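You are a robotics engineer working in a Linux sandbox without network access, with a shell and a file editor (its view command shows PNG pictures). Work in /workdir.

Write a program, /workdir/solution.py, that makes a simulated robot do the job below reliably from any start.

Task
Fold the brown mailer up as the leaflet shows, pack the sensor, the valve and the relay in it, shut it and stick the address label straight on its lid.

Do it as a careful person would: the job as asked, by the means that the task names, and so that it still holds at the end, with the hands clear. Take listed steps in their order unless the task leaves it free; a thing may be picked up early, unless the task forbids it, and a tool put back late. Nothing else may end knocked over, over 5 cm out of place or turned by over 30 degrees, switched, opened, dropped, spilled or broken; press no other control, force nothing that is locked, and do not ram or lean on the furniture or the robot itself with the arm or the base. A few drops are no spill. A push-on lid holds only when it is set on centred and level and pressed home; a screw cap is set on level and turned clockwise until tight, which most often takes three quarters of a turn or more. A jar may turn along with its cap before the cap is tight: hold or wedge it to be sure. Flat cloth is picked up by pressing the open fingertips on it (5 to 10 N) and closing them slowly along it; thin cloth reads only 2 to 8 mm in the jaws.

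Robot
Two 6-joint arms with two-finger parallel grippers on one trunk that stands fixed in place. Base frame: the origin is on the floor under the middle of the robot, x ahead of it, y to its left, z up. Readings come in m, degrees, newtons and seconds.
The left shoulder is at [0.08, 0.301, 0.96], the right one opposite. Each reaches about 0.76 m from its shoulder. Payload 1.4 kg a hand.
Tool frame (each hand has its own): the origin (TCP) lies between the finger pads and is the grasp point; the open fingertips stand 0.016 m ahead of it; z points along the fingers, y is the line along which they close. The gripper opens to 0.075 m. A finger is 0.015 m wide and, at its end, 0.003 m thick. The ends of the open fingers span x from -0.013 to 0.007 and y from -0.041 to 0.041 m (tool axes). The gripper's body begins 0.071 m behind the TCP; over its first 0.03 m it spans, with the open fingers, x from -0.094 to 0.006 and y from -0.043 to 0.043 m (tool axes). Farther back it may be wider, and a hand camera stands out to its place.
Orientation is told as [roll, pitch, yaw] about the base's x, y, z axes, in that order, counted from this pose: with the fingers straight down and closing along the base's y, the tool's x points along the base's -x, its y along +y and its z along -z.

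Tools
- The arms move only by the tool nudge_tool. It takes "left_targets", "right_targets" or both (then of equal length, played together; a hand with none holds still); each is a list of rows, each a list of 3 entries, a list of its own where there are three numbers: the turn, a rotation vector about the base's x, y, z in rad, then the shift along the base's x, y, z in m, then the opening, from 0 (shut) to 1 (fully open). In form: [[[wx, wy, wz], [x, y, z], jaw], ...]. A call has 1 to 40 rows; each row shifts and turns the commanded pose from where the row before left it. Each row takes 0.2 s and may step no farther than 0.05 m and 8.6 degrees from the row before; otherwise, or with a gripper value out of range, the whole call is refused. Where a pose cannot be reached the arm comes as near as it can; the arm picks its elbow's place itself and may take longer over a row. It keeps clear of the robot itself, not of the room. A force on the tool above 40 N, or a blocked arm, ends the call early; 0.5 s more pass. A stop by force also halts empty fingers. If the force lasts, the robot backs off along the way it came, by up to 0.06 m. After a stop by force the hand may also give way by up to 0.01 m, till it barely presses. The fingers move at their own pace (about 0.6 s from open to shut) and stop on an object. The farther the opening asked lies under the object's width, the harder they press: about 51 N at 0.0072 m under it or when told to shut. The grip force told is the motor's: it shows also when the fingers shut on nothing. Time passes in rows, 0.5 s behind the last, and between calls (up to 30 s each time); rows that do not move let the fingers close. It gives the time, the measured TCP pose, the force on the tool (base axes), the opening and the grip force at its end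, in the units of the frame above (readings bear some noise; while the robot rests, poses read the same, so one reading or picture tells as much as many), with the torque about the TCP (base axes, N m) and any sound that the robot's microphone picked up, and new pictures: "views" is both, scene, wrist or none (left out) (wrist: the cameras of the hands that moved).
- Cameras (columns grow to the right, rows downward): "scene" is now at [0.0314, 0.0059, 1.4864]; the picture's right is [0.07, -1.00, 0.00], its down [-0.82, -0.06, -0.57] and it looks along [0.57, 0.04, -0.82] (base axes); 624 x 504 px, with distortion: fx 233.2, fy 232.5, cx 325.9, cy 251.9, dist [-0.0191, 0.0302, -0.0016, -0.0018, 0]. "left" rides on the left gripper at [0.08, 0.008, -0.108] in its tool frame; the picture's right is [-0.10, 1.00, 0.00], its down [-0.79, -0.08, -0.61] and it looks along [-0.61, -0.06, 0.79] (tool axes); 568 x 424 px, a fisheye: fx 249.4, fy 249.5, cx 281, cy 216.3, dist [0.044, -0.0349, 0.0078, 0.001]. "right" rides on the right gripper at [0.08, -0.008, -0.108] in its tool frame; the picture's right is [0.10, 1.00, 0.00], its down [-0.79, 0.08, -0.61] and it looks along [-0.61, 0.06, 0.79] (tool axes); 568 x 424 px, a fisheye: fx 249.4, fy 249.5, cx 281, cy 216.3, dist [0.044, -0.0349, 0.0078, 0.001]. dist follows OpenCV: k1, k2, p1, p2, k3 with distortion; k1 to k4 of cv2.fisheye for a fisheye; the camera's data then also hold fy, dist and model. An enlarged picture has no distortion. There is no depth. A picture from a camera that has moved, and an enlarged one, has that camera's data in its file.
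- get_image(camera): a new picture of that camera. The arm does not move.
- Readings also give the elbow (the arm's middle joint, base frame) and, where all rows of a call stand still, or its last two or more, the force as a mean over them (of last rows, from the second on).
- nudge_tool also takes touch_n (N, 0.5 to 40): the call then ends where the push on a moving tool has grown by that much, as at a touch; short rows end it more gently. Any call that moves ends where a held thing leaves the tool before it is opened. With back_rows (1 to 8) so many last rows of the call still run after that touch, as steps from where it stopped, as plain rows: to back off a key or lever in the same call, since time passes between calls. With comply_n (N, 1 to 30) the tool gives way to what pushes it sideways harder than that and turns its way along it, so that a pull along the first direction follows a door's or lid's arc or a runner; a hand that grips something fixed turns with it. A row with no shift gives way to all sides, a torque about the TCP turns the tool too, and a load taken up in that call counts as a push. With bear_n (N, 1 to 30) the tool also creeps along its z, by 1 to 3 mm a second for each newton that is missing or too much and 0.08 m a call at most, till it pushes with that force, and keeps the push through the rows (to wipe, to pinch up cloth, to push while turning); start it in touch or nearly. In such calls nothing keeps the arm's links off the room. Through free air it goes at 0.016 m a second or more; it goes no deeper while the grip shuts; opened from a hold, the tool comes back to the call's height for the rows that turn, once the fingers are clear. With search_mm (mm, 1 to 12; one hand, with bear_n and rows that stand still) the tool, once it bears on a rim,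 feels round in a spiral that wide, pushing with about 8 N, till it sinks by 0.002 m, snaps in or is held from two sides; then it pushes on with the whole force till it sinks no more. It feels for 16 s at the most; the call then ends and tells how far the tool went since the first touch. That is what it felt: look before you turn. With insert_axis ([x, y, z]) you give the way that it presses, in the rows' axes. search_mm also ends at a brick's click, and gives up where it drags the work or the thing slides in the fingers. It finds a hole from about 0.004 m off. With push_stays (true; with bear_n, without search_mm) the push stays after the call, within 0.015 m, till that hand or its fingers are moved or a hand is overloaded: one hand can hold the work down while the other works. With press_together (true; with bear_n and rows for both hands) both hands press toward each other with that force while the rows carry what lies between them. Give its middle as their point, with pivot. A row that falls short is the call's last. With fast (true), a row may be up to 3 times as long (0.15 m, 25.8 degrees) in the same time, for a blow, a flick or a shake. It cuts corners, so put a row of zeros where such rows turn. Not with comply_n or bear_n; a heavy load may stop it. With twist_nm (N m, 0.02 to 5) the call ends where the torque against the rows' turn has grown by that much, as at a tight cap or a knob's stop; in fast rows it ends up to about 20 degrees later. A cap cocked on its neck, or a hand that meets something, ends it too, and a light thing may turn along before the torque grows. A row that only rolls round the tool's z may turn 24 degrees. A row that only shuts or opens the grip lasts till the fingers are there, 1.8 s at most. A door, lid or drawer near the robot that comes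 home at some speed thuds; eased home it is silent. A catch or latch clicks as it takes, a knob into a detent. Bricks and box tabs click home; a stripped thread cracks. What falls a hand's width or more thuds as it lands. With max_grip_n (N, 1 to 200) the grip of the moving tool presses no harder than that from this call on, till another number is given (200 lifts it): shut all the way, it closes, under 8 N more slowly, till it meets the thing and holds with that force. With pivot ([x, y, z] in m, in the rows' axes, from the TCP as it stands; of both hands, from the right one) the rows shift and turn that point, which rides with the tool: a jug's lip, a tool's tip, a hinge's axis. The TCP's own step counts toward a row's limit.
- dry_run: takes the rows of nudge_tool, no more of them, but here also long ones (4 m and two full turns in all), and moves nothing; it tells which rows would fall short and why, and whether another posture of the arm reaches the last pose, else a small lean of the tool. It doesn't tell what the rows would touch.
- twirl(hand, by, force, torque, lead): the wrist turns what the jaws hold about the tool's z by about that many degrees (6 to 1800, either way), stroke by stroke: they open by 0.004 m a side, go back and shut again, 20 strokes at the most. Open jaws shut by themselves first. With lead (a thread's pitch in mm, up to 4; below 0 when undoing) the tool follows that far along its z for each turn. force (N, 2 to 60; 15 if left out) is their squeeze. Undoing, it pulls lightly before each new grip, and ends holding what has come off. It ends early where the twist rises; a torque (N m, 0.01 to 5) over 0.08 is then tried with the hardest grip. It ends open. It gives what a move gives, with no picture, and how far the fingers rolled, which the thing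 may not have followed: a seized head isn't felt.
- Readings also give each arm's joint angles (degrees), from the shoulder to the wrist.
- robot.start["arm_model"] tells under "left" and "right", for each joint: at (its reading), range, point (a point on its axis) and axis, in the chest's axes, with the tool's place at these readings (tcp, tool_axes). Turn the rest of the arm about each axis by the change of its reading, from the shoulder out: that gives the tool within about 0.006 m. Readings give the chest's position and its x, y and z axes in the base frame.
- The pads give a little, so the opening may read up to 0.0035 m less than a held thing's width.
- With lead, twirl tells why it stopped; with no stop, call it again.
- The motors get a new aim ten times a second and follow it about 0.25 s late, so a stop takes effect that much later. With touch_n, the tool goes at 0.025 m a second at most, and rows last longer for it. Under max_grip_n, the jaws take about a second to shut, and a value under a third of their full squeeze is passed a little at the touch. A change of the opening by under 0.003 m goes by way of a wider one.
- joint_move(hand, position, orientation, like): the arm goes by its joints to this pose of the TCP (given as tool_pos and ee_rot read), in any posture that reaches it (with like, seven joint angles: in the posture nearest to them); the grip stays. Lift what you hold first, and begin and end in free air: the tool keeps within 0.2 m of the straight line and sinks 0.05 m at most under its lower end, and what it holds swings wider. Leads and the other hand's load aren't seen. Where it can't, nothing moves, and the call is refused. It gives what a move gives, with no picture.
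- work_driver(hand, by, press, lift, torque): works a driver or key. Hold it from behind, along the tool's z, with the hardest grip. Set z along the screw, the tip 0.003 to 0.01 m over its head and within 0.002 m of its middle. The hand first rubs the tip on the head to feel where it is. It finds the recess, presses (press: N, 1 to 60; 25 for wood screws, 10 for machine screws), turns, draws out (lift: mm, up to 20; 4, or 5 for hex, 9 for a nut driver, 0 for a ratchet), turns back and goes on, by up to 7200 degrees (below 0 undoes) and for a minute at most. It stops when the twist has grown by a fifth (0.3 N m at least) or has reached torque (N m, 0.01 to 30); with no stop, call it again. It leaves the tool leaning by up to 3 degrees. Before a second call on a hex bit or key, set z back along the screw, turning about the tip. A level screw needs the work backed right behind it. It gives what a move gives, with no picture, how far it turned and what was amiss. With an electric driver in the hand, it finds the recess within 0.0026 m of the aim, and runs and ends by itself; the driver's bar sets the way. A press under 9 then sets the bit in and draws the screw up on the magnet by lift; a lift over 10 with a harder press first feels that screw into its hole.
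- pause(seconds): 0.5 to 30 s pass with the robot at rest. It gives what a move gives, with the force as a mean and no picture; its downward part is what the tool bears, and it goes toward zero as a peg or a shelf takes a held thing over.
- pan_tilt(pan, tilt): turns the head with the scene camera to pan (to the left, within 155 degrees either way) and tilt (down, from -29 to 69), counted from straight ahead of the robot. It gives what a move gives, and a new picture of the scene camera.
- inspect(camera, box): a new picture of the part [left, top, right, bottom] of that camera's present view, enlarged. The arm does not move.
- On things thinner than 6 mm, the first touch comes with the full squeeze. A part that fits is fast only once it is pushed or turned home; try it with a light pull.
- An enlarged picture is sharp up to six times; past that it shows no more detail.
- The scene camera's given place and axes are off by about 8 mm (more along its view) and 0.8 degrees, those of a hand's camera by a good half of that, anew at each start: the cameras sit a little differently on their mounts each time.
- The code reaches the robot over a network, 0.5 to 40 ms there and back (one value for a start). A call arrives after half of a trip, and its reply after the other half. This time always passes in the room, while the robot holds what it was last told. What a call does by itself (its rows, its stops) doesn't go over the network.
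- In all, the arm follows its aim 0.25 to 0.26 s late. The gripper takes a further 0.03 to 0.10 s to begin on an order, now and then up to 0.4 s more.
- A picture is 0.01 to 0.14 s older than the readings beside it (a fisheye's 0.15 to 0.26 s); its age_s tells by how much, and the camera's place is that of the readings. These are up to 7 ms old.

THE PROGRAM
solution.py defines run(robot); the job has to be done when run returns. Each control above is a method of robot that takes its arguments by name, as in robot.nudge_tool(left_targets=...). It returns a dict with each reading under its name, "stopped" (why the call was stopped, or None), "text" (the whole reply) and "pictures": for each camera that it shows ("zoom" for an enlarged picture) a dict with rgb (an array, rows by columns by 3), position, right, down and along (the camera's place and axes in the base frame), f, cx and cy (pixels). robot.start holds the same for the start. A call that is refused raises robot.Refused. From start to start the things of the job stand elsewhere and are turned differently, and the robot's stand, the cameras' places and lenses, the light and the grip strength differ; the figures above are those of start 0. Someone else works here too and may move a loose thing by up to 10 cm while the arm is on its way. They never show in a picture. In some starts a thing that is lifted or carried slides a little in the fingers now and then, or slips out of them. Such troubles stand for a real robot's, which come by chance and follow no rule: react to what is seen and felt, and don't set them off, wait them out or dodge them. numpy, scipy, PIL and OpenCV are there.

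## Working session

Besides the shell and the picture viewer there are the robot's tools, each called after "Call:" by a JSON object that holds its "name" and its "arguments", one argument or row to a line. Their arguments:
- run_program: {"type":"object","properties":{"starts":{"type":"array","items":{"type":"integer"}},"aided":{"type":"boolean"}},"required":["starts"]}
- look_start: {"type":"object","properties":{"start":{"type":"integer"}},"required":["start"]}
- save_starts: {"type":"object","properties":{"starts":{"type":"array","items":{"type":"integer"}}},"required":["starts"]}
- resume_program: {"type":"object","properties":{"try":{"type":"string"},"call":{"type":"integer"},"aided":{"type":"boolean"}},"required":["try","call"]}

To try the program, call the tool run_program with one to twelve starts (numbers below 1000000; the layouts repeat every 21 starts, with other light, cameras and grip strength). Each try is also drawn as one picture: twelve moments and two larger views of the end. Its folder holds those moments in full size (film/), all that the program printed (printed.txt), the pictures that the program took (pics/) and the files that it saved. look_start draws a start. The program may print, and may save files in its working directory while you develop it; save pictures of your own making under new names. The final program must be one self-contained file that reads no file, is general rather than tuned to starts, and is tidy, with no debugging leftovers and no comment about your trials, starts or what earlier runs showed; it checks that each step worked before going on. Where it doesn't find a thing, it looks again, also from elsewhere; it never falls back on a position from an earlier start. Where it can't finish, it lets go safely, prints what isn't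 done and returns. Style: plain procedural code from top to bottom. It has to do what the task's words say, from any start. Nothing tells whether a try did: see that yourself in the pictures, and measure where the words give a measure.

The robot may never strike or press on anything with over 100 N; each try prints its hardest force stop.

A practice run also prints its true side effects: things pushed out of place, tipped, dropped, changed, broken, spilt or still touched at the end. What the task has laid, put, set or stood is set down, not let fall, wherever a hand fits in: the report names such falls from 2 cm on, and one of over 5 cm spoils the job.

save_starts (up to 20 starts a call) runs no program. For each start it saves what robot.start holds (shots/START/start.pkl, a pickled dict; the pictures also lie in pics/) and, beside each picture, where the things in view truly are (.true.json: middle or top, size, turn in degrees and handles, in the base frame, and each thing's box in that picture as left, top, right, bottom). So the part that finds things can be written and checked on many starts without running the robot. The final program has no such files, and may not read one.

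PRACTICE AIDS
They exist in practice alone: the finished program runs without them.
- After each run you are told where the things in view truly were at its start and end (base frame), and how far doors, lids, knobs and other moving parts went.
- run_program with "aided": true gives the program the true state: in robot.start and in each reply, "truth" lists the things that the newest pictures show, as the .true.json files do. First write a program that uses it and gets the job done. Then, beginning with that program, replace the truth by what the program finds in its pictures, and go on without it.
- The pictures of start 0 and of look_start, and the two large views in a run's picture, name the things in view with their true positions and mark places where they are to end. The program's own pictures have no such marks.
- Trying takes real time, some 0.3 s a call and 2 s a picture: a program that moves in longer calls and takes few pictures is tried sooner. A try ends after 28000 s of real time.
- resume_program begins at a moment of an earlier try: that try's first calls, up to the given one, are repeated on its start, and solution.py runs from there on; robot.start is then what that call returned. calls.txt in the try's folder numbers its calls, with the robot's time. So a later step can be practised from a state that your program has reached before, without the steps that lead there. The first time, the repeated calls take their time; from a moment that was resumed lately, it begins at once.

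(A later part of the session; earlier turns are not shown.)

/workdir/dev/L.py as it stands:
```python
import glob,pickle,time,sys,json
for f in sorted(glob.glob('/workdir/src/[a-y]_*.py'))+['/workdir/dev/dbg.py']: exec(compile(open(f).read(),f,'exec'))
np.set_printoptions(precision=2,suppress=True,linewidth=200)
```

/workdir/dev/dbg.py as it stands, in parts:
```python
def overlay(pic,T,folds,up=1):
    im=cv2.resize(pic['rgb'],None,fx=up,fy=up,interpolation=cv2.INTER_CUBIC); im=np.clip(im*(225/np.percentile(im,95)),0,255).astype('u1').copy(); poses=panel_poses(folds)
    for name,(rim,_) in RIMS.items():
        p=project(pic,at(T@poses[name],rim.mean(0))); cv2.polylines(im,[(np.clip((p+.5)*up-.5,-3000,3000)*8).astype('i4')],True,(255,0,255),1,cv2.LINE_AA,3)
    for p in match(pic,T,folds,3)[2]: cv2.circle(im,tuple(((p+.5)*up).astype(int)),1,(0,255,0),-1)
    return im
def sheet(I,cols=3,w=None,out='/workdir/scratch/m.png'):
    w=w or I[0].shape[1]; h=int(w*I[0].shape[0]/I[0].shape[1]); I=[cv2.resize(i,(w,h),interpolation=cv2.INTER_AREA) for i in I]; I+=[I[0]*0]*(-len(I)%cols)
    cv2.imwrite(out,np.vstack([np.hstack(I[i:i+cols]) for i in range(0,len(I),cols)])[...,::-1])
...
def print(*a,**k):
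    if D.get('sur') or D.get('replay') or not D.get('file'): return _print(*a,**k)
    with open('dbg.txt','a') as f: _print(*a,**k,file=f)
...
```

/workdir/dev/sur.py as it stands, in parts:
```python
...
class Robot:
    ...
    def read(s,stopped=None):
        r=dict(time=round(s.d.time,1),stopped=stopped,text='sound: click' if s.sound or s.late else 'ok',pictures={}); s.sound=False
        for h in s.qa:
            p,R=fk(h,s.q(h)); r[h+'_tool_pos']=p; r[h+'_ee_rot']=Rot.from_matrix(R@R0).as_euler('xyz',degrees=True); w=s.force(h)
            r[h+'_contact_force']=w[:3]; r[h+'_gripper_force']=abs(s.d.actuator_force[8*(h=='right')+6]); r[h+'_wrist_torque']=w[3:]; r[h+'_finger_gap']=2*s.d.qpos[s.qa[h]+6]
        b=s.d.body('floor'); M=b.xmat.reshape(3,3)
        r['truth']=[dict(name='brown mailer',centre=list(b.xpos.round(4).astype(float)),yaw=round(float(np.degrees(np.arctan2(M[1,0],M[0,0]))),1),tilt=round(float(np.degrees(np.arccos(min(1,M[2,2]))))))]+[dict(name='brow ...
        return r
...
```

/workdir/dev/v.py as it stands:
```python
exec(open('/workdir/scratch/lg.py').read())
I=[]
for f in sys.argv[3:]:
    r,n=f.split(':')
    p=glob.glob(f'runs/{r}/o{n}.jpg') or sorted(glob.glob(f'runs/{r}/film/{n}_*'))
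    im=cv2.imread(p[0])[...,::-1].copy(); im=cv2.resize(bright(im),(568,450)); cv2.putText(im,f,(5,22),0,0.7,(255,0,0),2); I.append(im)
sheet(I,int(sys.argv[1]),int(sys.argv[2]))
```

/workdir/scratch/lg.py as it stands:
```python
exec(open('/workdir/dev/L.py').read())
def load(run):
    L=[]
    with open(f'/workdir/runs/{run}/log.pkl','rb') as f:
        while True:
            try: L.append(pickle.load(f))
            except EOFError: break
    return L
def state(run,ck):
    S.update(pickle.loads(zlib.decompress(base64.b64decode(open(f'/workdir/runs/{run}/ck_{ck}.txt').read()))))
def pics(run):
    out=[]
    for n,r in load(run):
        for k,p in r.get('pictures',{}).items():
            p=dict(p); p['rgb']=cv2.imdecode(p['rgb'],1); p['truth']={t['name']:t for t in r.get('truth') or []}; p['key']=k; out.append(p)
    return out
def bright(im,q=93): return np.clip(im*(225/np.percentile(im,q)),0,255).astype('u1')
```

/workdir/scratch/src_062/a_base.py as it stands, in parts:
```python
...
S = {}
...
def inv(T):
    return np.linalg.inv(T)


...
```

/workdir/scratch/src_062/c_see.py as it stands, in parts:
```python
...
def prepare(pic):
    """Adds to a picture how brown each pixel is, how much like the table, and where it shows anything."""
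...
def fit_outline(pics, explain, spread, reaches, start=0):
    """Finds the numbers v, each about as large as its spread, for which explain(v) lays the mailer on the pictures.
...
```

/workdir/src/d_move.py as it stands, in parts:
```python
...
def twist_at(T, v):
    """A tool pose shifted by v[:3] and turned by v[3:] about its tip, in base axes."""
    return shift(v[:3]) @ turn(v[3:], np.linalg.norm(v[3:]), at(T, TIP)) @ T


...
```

```bash
cd /workdir; for s in 0 1 2 3 4 5 7 9 10 11 12; do echo -n "$s: "; grep -h -E '\] (178|ear |pinch )' runs/062_start$s/dbg.txt | cut -c1-44 | tr '\n' ' '; echo; done; echo; for s in 0 1 2 3 4 5 6 7 9 10 11 12; do echo -n "$s: "; grep -h -E 'look (left|right)' runs/062_start$s/dbg.txt | sed -E 's/.*\] (0\.[0-9]+|1\.0).*/\1/' | tr '\n' ' '; echo; done; grep -h -E 'pinch [lr]' runs/062_start*/dbg.txt | sed -E 's/.*(gap [0-9.]+).*/\1/' | tr '\n' ' '; cat dev/sub.py
```

```text
0: [66] pinch 2.3 [ 0.6 -1.   0.7] | Lbackear=9 [81] 178 [-7.  -9.7 -0.9] | Lbackear=74 box[ 
1: [67] pinch 2.1 [ 0.3 -0.8  0.9] | Lbackear=8 [82] 178 [-2.  -6.2 13.6] | front=156 Lfront [111] ear [ 0.3 -2.2  4.1] | Lfrontear=172 R [112] ear flat | Lfrontear=172 Rfrontear=-38 [121] ear [-3.  -0.   3.6] | Rfrontear=172 L [122] ear flat | Rfrontear=172 Lfrontear=92  [281] pinch l at [-114.3   61.6  136. ] miss [281] pinch r at [113.4  61.3 138.5] miss [- [323] pinch l at [-37.2  74.5 212. ] miss [  
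2: [121] pinch 2.2 [2.1 2.1 0. ] | Lbackear=90  [136] 178 [ 9.1 -0.1 14. ] | front=162 Lfron [166] ear [-0.  -1.6  2.3] | Lfrontear=172 R [167] ear flat | Lfrontear=172 Rfrontear=-37 [174] ear [-2.6 -0.7  1.3] | Rfrontear=172 L [175] ear flat | Rfrontear=172 Lfrontear=92  
3: [125] pinch 2.1 [ 0.5 -3.   1.4] | Lbackear= [140] 178 [ -4.6 -11.   12.1] | front=153 Lf [170] ear [ 2.9 -4.3  6. ] | Lfrontear=172 R [171] ear flat | Lfrontear=172 Rfrontear=-37 [180] ear [-1.5 -2.7  2.1] | Rfrontear=172 L [181] ear flat | Rfrontear=172 Lfrontear=91  [337] pinch l at [-114.    66.3  137.9] miss [337] pinch r at [115.1  63.5 136.5] miss [  [379] pinch l at [-36.   77.  210.9] miss [  
4: [115] pinch 2.1 [-2.9 -1.6 -1.9] | Lbackear= [130] 178 [ -2.5 -15.8  12.5] | front=147 Lf [160] ear [4.5 1.8 4.9] | Lfrontear=172 Rfro [161] ear flat | Lfrontear=172 Rfrontear=-13 [169] ear [-0.2 -6.   3.2] | Rfrontear=172 L [170] ear flat | Rfrontear=172 Lfrontear=93  
5: [106] pinch 2.1 [ 2.9 -3.2 -0. ] | Lbackear= [121] 178 [-1.5 -8.9 14.3] | front=155 Lfron [150] ear [ 1.  -6.   4.4] | Lfrontear=172 R [151] ear flat | Lfrontear=172 Rfrontear=-38 [161] ear [-4.  -0.6  3.6] | Rfrontear=172 L [162] ear flat | Rfrontear=172 Lfrontear=92  
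7: [83] pinch 2.2 [ 2.4 -1.7 -0.2] | Lbackear=9 [98] 178 [ 0.7  0.9 13.2] | front=162 Lfront [123] ear [ 0.7 -1.7  3.2] | Lfrontear=172 R [124] ear flat | Lfrontear=172 Rfrontear=-38 [134] ear [-4.6 -1.2  5. ] | Rfrontear=172 L [135] ear flat | Rfrontear=172 Lfrontear=92  [294] pinch l at [-113.2   59.7  137.6] miss [294] pinch r at [112.5  61.4 137.2] miss [- [337] pinch l at [-37.2  71.9 215.6] miss [  
9: [107] pinch 2.2 [ 0.  -0.7 -1.5] | Lbackear= [122] 178 [13.  -3.8 21.2] | front=150 Lfron [151] ear [ 3.  -1.6  4.2] | Lfrontear=172 R [152] ear flat | Lfrontear=172 Rfrontear=-32 [162] ear [-3.7  0.6  2.7] | Rfrontear=172 L [163] ear flat | Rfrontear=172 Lfrontear=92  [319] pinch l at [-114.8   63.5  137.4] miss [319] pinch r at [112.3  63.  139.6] miss [- [362] pinch l at [-36.4  77.5 217.1] miss [  
10: [106] pinch 2.1 [-1.1 -4.2  0. ] | Lbackear= [121] 178 [ 8.6 -3.  21.1] | front=150 Lfron [151] ear [ 1.6 -5.4  4.4] | Lfrontear=172 R [152] ear flat | Lfrontear=172 Rfrontear=-28 [162] ear [-2.8 -4.5  4.2] | Rfrontear=172 L [163] ear flat | Rfrontear=172 Lfrontear=91  
11: [93] pinch 2.2 [ 1.9 -2.4  0. ] | Lbackear=9 [108] 178 [-4.6 -8.4 13. ] | front=155 Lfron [136] ear [ 1.  -3.4  2.8] | Lfrontear=172 R [137] ear flat | Lfrontear=172 Rfrontear=-38 [146] ear [-2.3 -2.3  4.3] | Rfrontear=172 L [147] ear flat | Rfrontear=172 Lfrontear=92  [309] pinch l at [-113.8   62.8  137. ] miss [309] pinch r at [114.6  60.7 137. ] miss [  [352] pinch l at [-35.6  75.8 216.5] miss [2 
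12: [97] pinch 2.0 [ 0.  -2.1  0.6] | Lbackear=9 [112] 178 [ -2.8 -15.9  10.1] | front=149 Lf [138] ear [ 3.1 -2.6  4.9] | Lfrontear=172 R [139] ear flat | Lfrontear=172 Rfrontear=-27 [149] ear [-2.3 -5.1  3.8] | Rfrontear=172 L [150] ear flat | Rfrontear=172 Lfrontear=91  [320] pinch l at [-113.6   63.3  136.9] miss [320] pinch r at [112.3  61.2 137.1] miss [- [363] pinch l at [-36.8  73.3 211.6] miss [  

0: 0.96 0.29 0.94 
1: 0.94 0.94 0.97 0.97 0.92 0.97 0.8 
2: 0.82 0.94 0.95 0.96 0.94 0.9 
3: 0.95 0.92 0.95 0.96 0.92 0.96 0.86 
4: 0.92 0.18 0.86 0.95 0.95 0.83 
5: 0.97 0.75 0.78 0.94 0.9 0.97 0.9 
6: 0.92 
7: 0.93 0.72 0.77 0.91 0.94 0.95 0.6 
9: 0.98 0.93 0.91 0.99 0.93 0.98 0.8 
10: 0.94 0.87 0.96 0.91 0.91 0.96 0.88 
11: 0.95 0.93 0.94 0.95 0.92 0.97 0.89 
12: 0.89 0.87 0.96 0.92 0.92 0.86 0.83 
gap 2.2 gap 2.2 gap 2.2 gap 2.2 gap 2.1 gap 2.2 gap 2.1 gap 2.3 gap 1.8 gap 2.0 gap 2.1 gap 2.3 gap 2.1 gap 2.1 gap 2.0 gap 1.6 gap 2.2 gap 1.9 def sub(f,*pairs):
    s=open(f).read()
    for a,b in zip(pairs[::2],pairs[1::2]):
        assert s.count(a)==1,(f,a,s.count(a)); s=s.replace(a,b)
    open(f,'w').write(s)
```

```bash
cd /workdir; grep -h -E 'look (left|right)' runs/062_start{0,4,7,5}/dbg.txt | cut -c1-150 | head -30; a=$(grep -E 'look left' runs/062_start0/dbg.txt | sed -n 2p | sed -E 's/\[([0-9]+)\].*/\1/'); b=$(grep -E 'look left' runs/062_start4/dbg.txt | sed -n 2p | sed -E 's/\[([0-9]+)\].*/\1/'); c=$(grep -E 'look left' runs/062_start7/dbg.txt | sed -n 2p | sed -E 's/\[([0-9]+)\].*/\1/'); printf -v a '%03d' $a;  printf -v c '%03d' $c; python3 dev/v.py 3 560 062_start0:$a 062_start4:$b 062_start7:$c
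```

```text
[48] look left [-0.8 -1.7  0.2] [ 0.4 -0.2  0.3 -0.1 -0.1  0.3] 0.96 |  box[ 8. -0.  2.] y0 t0
[74] look left [ 0.1 -0.1  0.2] [ 0.   0.  -0.   0.   0.  -0.1] 0.29 | Lbackear=74 box[ 9. -0.  2.] y0 t0
[88] look right [-0.9  1.2  0.3] [-0.3 -0.2  0.8  0.  -0.3  0.2] 0.94 | Lbackear=74 box[9. 0. 1.] y0 t0
[95] look left [-2.3 -2.   0.4] [ 0.5 -0.5  2.  -0.3 -0.1  0.5] 0.92 |  box[ 2. -4.  2.] y-0 t0
[123] look left [0.1 0.1 0.2] [-0.   0.  -0.1  0.   0.  -0.2] 0.18 | front=10 Lbackear=90 box[ 2. -4.  2.] y-0 t0
[137] look right [-3.2  2.1  0.8] [-0.5 -0.8 -1.2 -0.  -0.3  0.4] 0.86 | Lbackear=90 box[ 2. -5.  1.] y0 t0
[155] look left [ 2.7  0.2 -0.6] [-0.1  0.7 -1.3  0.6  0.5  0.9] 0.95 | Lfrontear=-13 front=79 Rfrontear=-13 Rbackear=95 box[ 5. -7.  2.] y-1 t0
[166] look right [ 2.4 -0.8 -0.5] [ 0.2  0.6  0.3  0.3 -0.2  0.6] 0.95 | Lfrontear=93 Rfrontear=-13 front=79 Lbackear=90 box[ 2. -3.  2.] y-1 t0
[177] look left [-2.2 -0.9  0.1] [ 0.2 -0.6  2.1 -0.9  0.   0.2] 0.83 | Rfrontear=92 front=80 Lfrontear=93 Rbackear=94 box[ 3. -5.  2.] y0 t0
[64] look left [ 1.6 -0.1 -0.4] [ 0.   0.4  1.5 -0.7 -0.4  0.1] 0.93 |  box[-2. -4.  2.] y-0 t0
[91] look left [-1.2 -2.  -0.2] [ 0.5 -0.3  1.5  0.3 -0.2  0. ] 0.72 | front=11 Lbackear=90 box[-1. -4.  2.] y-0 t0
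[105] look right [ 1.  -0.4 -0.1] [ 0.1  0.3 -0.4 -0.1  0.2 -0.2] 0.77 | Lbackear=90 back=1 lid=2 box[-2. -4.  1.] y-0 t0
[120] look left [-2.2 -2.1 -0.2] [ 0.5 -0.6  2.6 -0.7 -0.5  0.1] 0.91 | Lfrontear=-38 Rfrontear=-38 front=85 Rbackear=94 box[-3. -4.  1.] y-0 t0
[129] look right [-0.4 -2.  -0. ] [ 0.5 -0.1 -1.  -0.1  0.2 -0.5] 0.94 | Rfrontear=-38 Lfrontear=92 front=86 Lbackear=90 box[-0. -5.  2.] y-0 t0
[142] look right [-0.3 -1.7 -0.5] [ 0.4 -0.1  1.3  0.5  0.1 -0.4] 0.95 | Lfrontear=92 front=86 Rfrontear=92 Lbackear=90 box[-1. -4.  2.] y-0 t0
[198] look left [ 0.4 -2.6  0.2] [ 0.6  0.1  2.5 -1.2 -0.4  0.9] 0.6 | Rfrontear=90 front=86 Rwalltop=89 Rinner=91 Router=90 Rbackear=90 back=84 box[-
[86] look left [ 0.3 -1.1  0.2] [ 0.3  0.1  0.7 -0.3 -0.5  0.1] 0.97 |  box[ 0. -0.  1.] y0 t0
[114] look left [-0.1 -0.7  0.3] [ 0.2 -0.  -0.2  0.1  0.1 -0.1] 0.75 | front=11 Lbackear=90 box[ 1. -0.  1.] y-0 t0
[128] look right [0.6 0.1 0.1] [-0.   0.2 -1.1 -0.3  0.4 -0.1] 0.78 | Lbackear=90 lid=1 box[1. 0. 1.] y-0 t0
[145] look left [-1.  -1.9  0.1] [ 0.5 -0.2  0.8 -0.6 -0.2  0.1] 0.94 | Lfrontear=-38 Rfrontear=-38 front=85 Rbackear=95 box[-0. -0.  1.] y-0 t0
[156] look right [-1.3 -1.6  0.2] [ 0.4 -0.3 -0.6 -0.1  0.1 -0.7] 0.9 | Rfrontear=-38 Lfrontear=92 front=85 Lbackear=90 box[-2. -4.  2.] y1 t0
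[169] look left [ 2.5 -2.1  0.7] [ 0.5  0.6  1.9 -0.4 -0.6  0.5] 0.97 | Rfrontear=92 front=86 Lfrontear=92 Rbackear=94 box[ 1. -1.  2.] y0 t0
[224] look right [-1.1 -1.8 -0.2] [ 0.5 -0.3  1.5  0.6 -0.1 -0.7] 0.9 | Lfrontear=90 front=86 Lwalltop=88 Linner=92 Louter=90 Lbackear=90 back=84 box[
```

View /workdir/scratch/m.png

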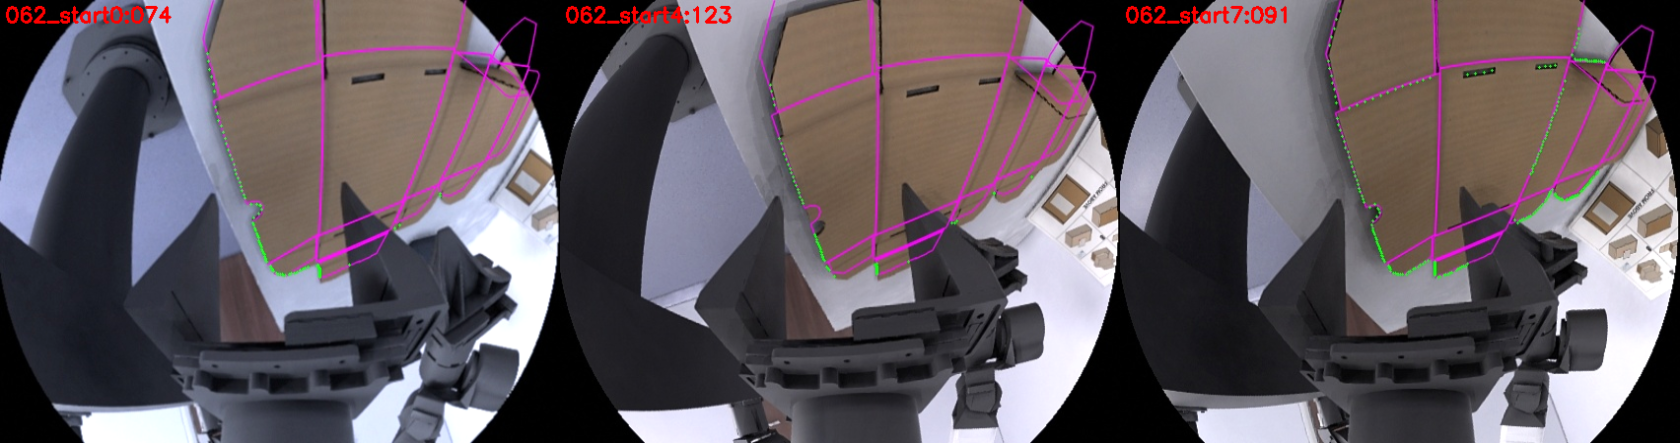

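```bash
cd /workdir; cat > scratch/mk1.py <<'P'
exec(open('/workdir/scratch/lg.py').read())
I=[]
for run,n in(('062_start0',74),('062_start4',123),('062_start7',91)):
    p,T,folds=pickle.load(open(f'runs/{run}/o{n:03d}.pkl','rb')); prepare(p)
    rgb=p['rgb'].astype(np.float32); red,green,blue=np.moveaxis(cv2.GaussianBlur(rgb,(0,0),0.8)+4,-1,0)
    w0=np.log(red/blue); print(np.median((w0-p['warm'])), [ (p['warm'][y,x].round(2),np.log(green/blue)[y,x].round(2),p['rgb'][y,x]) for x,y in((300,100),(420,170),(480,120),(440,240),(170,330),(50,200),(200,100))])
    I.append(np.dstack([p['brown']*255]*3).astype('u1')//2+p['rgb']//2)
sheet(I,3,560)
P
python3 scratch/mk1.py
```

```text
-0.20263004 [(np.float32(0.46), np.float32(0.12), array([78, 68, 60], dtype=uint8)), (np.float32(0.46), np.float32(0.12), array([82, 70, 62], dtype=uint8)), (np.float32(0.45), np.float32(0.11), array([80, 69, 62], dtype=uint8)), (np.float32(0.05), np.float32(-0.11), array([38, 40, 44], dtype=uint8)), (np.float32(-0.02), np.float32(-0.16), array([32, 34, 41], dtype=uint8)), (np.float32(-0.01), np.float32(-0.16), array([32, 34, 40], dtype=uint8)), (np.float32(-0.0), np.float32(-0.15), array([100, 106, 123], dtype=uint8))]
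-0.07562628 [(np.float32(0.44), np.float32(0.18), array([93, 77, 64], dtype=uint8)), (np.float32(0.46), np.float32(0.19), array([94, 77, 62], dtype=uint8)), (np.float32(0.45), np.float32(0.19), array([113,  93,  76], dtype=uint8)), (np.float32(0.06), np.float32(-0.06), array([53, 51, 55], dtype=uint8)), (np.float32(0.01), np.float32(-0.08), array([57, 56, 61], dtype=uint8)), (np.float32(-0.09), np.float32(-0.16), array([23, 23, 28], dtype=uint8)), (np.float32(0.01), np.float32(-0.07), array([ 97,  97, 104], dtype=uint8))]
-0.05621992 [(np.float32(0.44), np.float32(0.2), array([77, 63, 51], dtype=uint8)), (np.float32(0.46), np.float32(0.21), array([80, 65, 52], dtype=uint8)), (np.float32(0.46), np.float32(0.22), array([86, 71, 56], dtype=uint8)), (np.float32(0.02), np.float32(-0.1), array([9, 8, 9], dtype=uint8)), (np.float32(-0.02), np.float32(-0.08), array([20, 20, 22], dtype=uint8)), (np.float32(-0.05), np.float32(-0.11), array([23, 23, 26], dtype=uint8)), (np.float32(0.03), np.float32(-0.05), array([73, 71, 75], dtype=uint8))]
```

View /workdir/scratch/m.png

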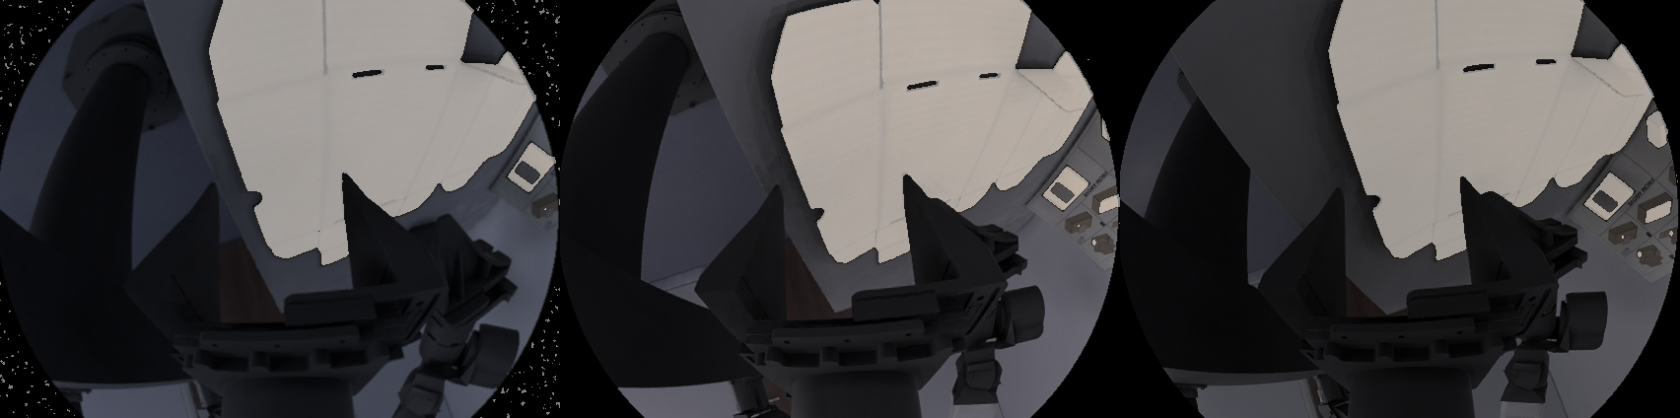

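```bash
cd /workdir; cat > scratch/mk2.py <<'P'
exec(open('/workdir/scratch/lg.py').read())
I=[]
for run,n,ck in(('062_start0',74,'first_ear'),('062_start4',123,'first_ear'),('062_start7',91,'first_ear'),('062_start5',114,'first_ear'),('062_start7',198,'first_side')):
    p,T,folds=pickle.load(open(f'runs/{run}/o{n:03d}.pkl','rb')); prepare(p); state(run,ck); h='left'
    M=S[h]['mount']; tool=inv(M@T)   # tool in box
    for sp in ([3,3,3,1,1,1],[8,8,8,3,3,3],[15,15,15,5,5,5]):
        ex=lambda v:([inv(twist_at(tool,v)@M)],folds)
        v,share=fit_outline([p],ex,sp,(30,20,20,12,7,4,3,3))
        print(run,sp[0],v,round(share,2))
    I.append(overlay(p,ex(v)[0][0],folds))
    L=load(run); print(L[n-2][1]['left_joint angles'],L[n-3][1]['left_joint angles'],p.get('age_s'))
sheet(I,3,560)
P
python3 scratch/mk2.py
```

```text
062_start0 3 [-1.75  0.19 -3.44 -1.03  0.37  0.3 ] 0.78
062_start0 8 [-6.72  0.3  -4.   -0.99  0.01  0.2 ] 0.83
062_start0 15 [-7.1   0.27 -4.01 -0.99 -0.01  0.16] 0.83
[43.8, 5.8, 0.0, 151.8, -5.3, 84.8, -48.6] [43.8, 5.7, 0.0, 151.8, -3.7, 84.8, -48.6] 0.256
062_start4 3 [-1.48  0.19 -3.58 -0.83  0.63  0.16] 0.67
062_start4 8 [-10.17   0.01  -5.94  -0.65  -0.37   0.02] 0.93
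062_start4 15 [-10.27   0.02  -5.91  -0.66  -0.37  -0.01] 0.92
[55.3, 18.5, 0.0, 134.5, -3.3, 90.0, -38.7] [55.3, 18.5, 0.0, 134.4, -1.8, 90.0, -38.7] 0.186
062_start7 3 [-0.17  0.03  0.46 -0.06  0.12 -0.  ] 0.73
062_start7 8 [-0.31  0.09  0.74 -0.16  0.14 -0.01] 0.73
062_start7 15 [-0.53  0.27  1.27 -0.37  0.21 -0.06] 0.74
[44.2, 11.3, 0.0, 144.7, 0.3, 84.2, -50.6] [44.1, 11.2, 0.0, 144.6, 2.1, 84.2, -50.6] 0.191
062_start5 3 [-0.12  0.19  0.61 -0.26  0.11 -0.04] 0.79
062_start5 8 [-0.36  0.51  1.47 -0.61  0.19 -0.12] 0.83
062_start5 15 [-0.39  0.53  1.6  -0.64  0.2  -0.13] 0.85
[57.9, 22.6, 0.0, 128.0, 2.9, 93.5, -35.9] [57.8, 22.6, 0.0, 127.9, 4.5, 93.5, -35.9] 0.155
062_start7 3 [-3.71 -0.87 -0.21  1.5  -0.22 -0.12] 0.89
062_start7 8 [-4.28 -1.41 -0.22  1.87 -0.19 -0.01] 0.89
062_start7 15 [-4.35 -1.46 -0.18  1.89 -0.18  0.  ] 0.89
[-21.3, 37.4, 0.0, 108.6, 48.4, 39.7, -34.3] [-21.3, 37.3, 0.0, 108.6, 50.2, 39.7, -34.3] 0.169
```

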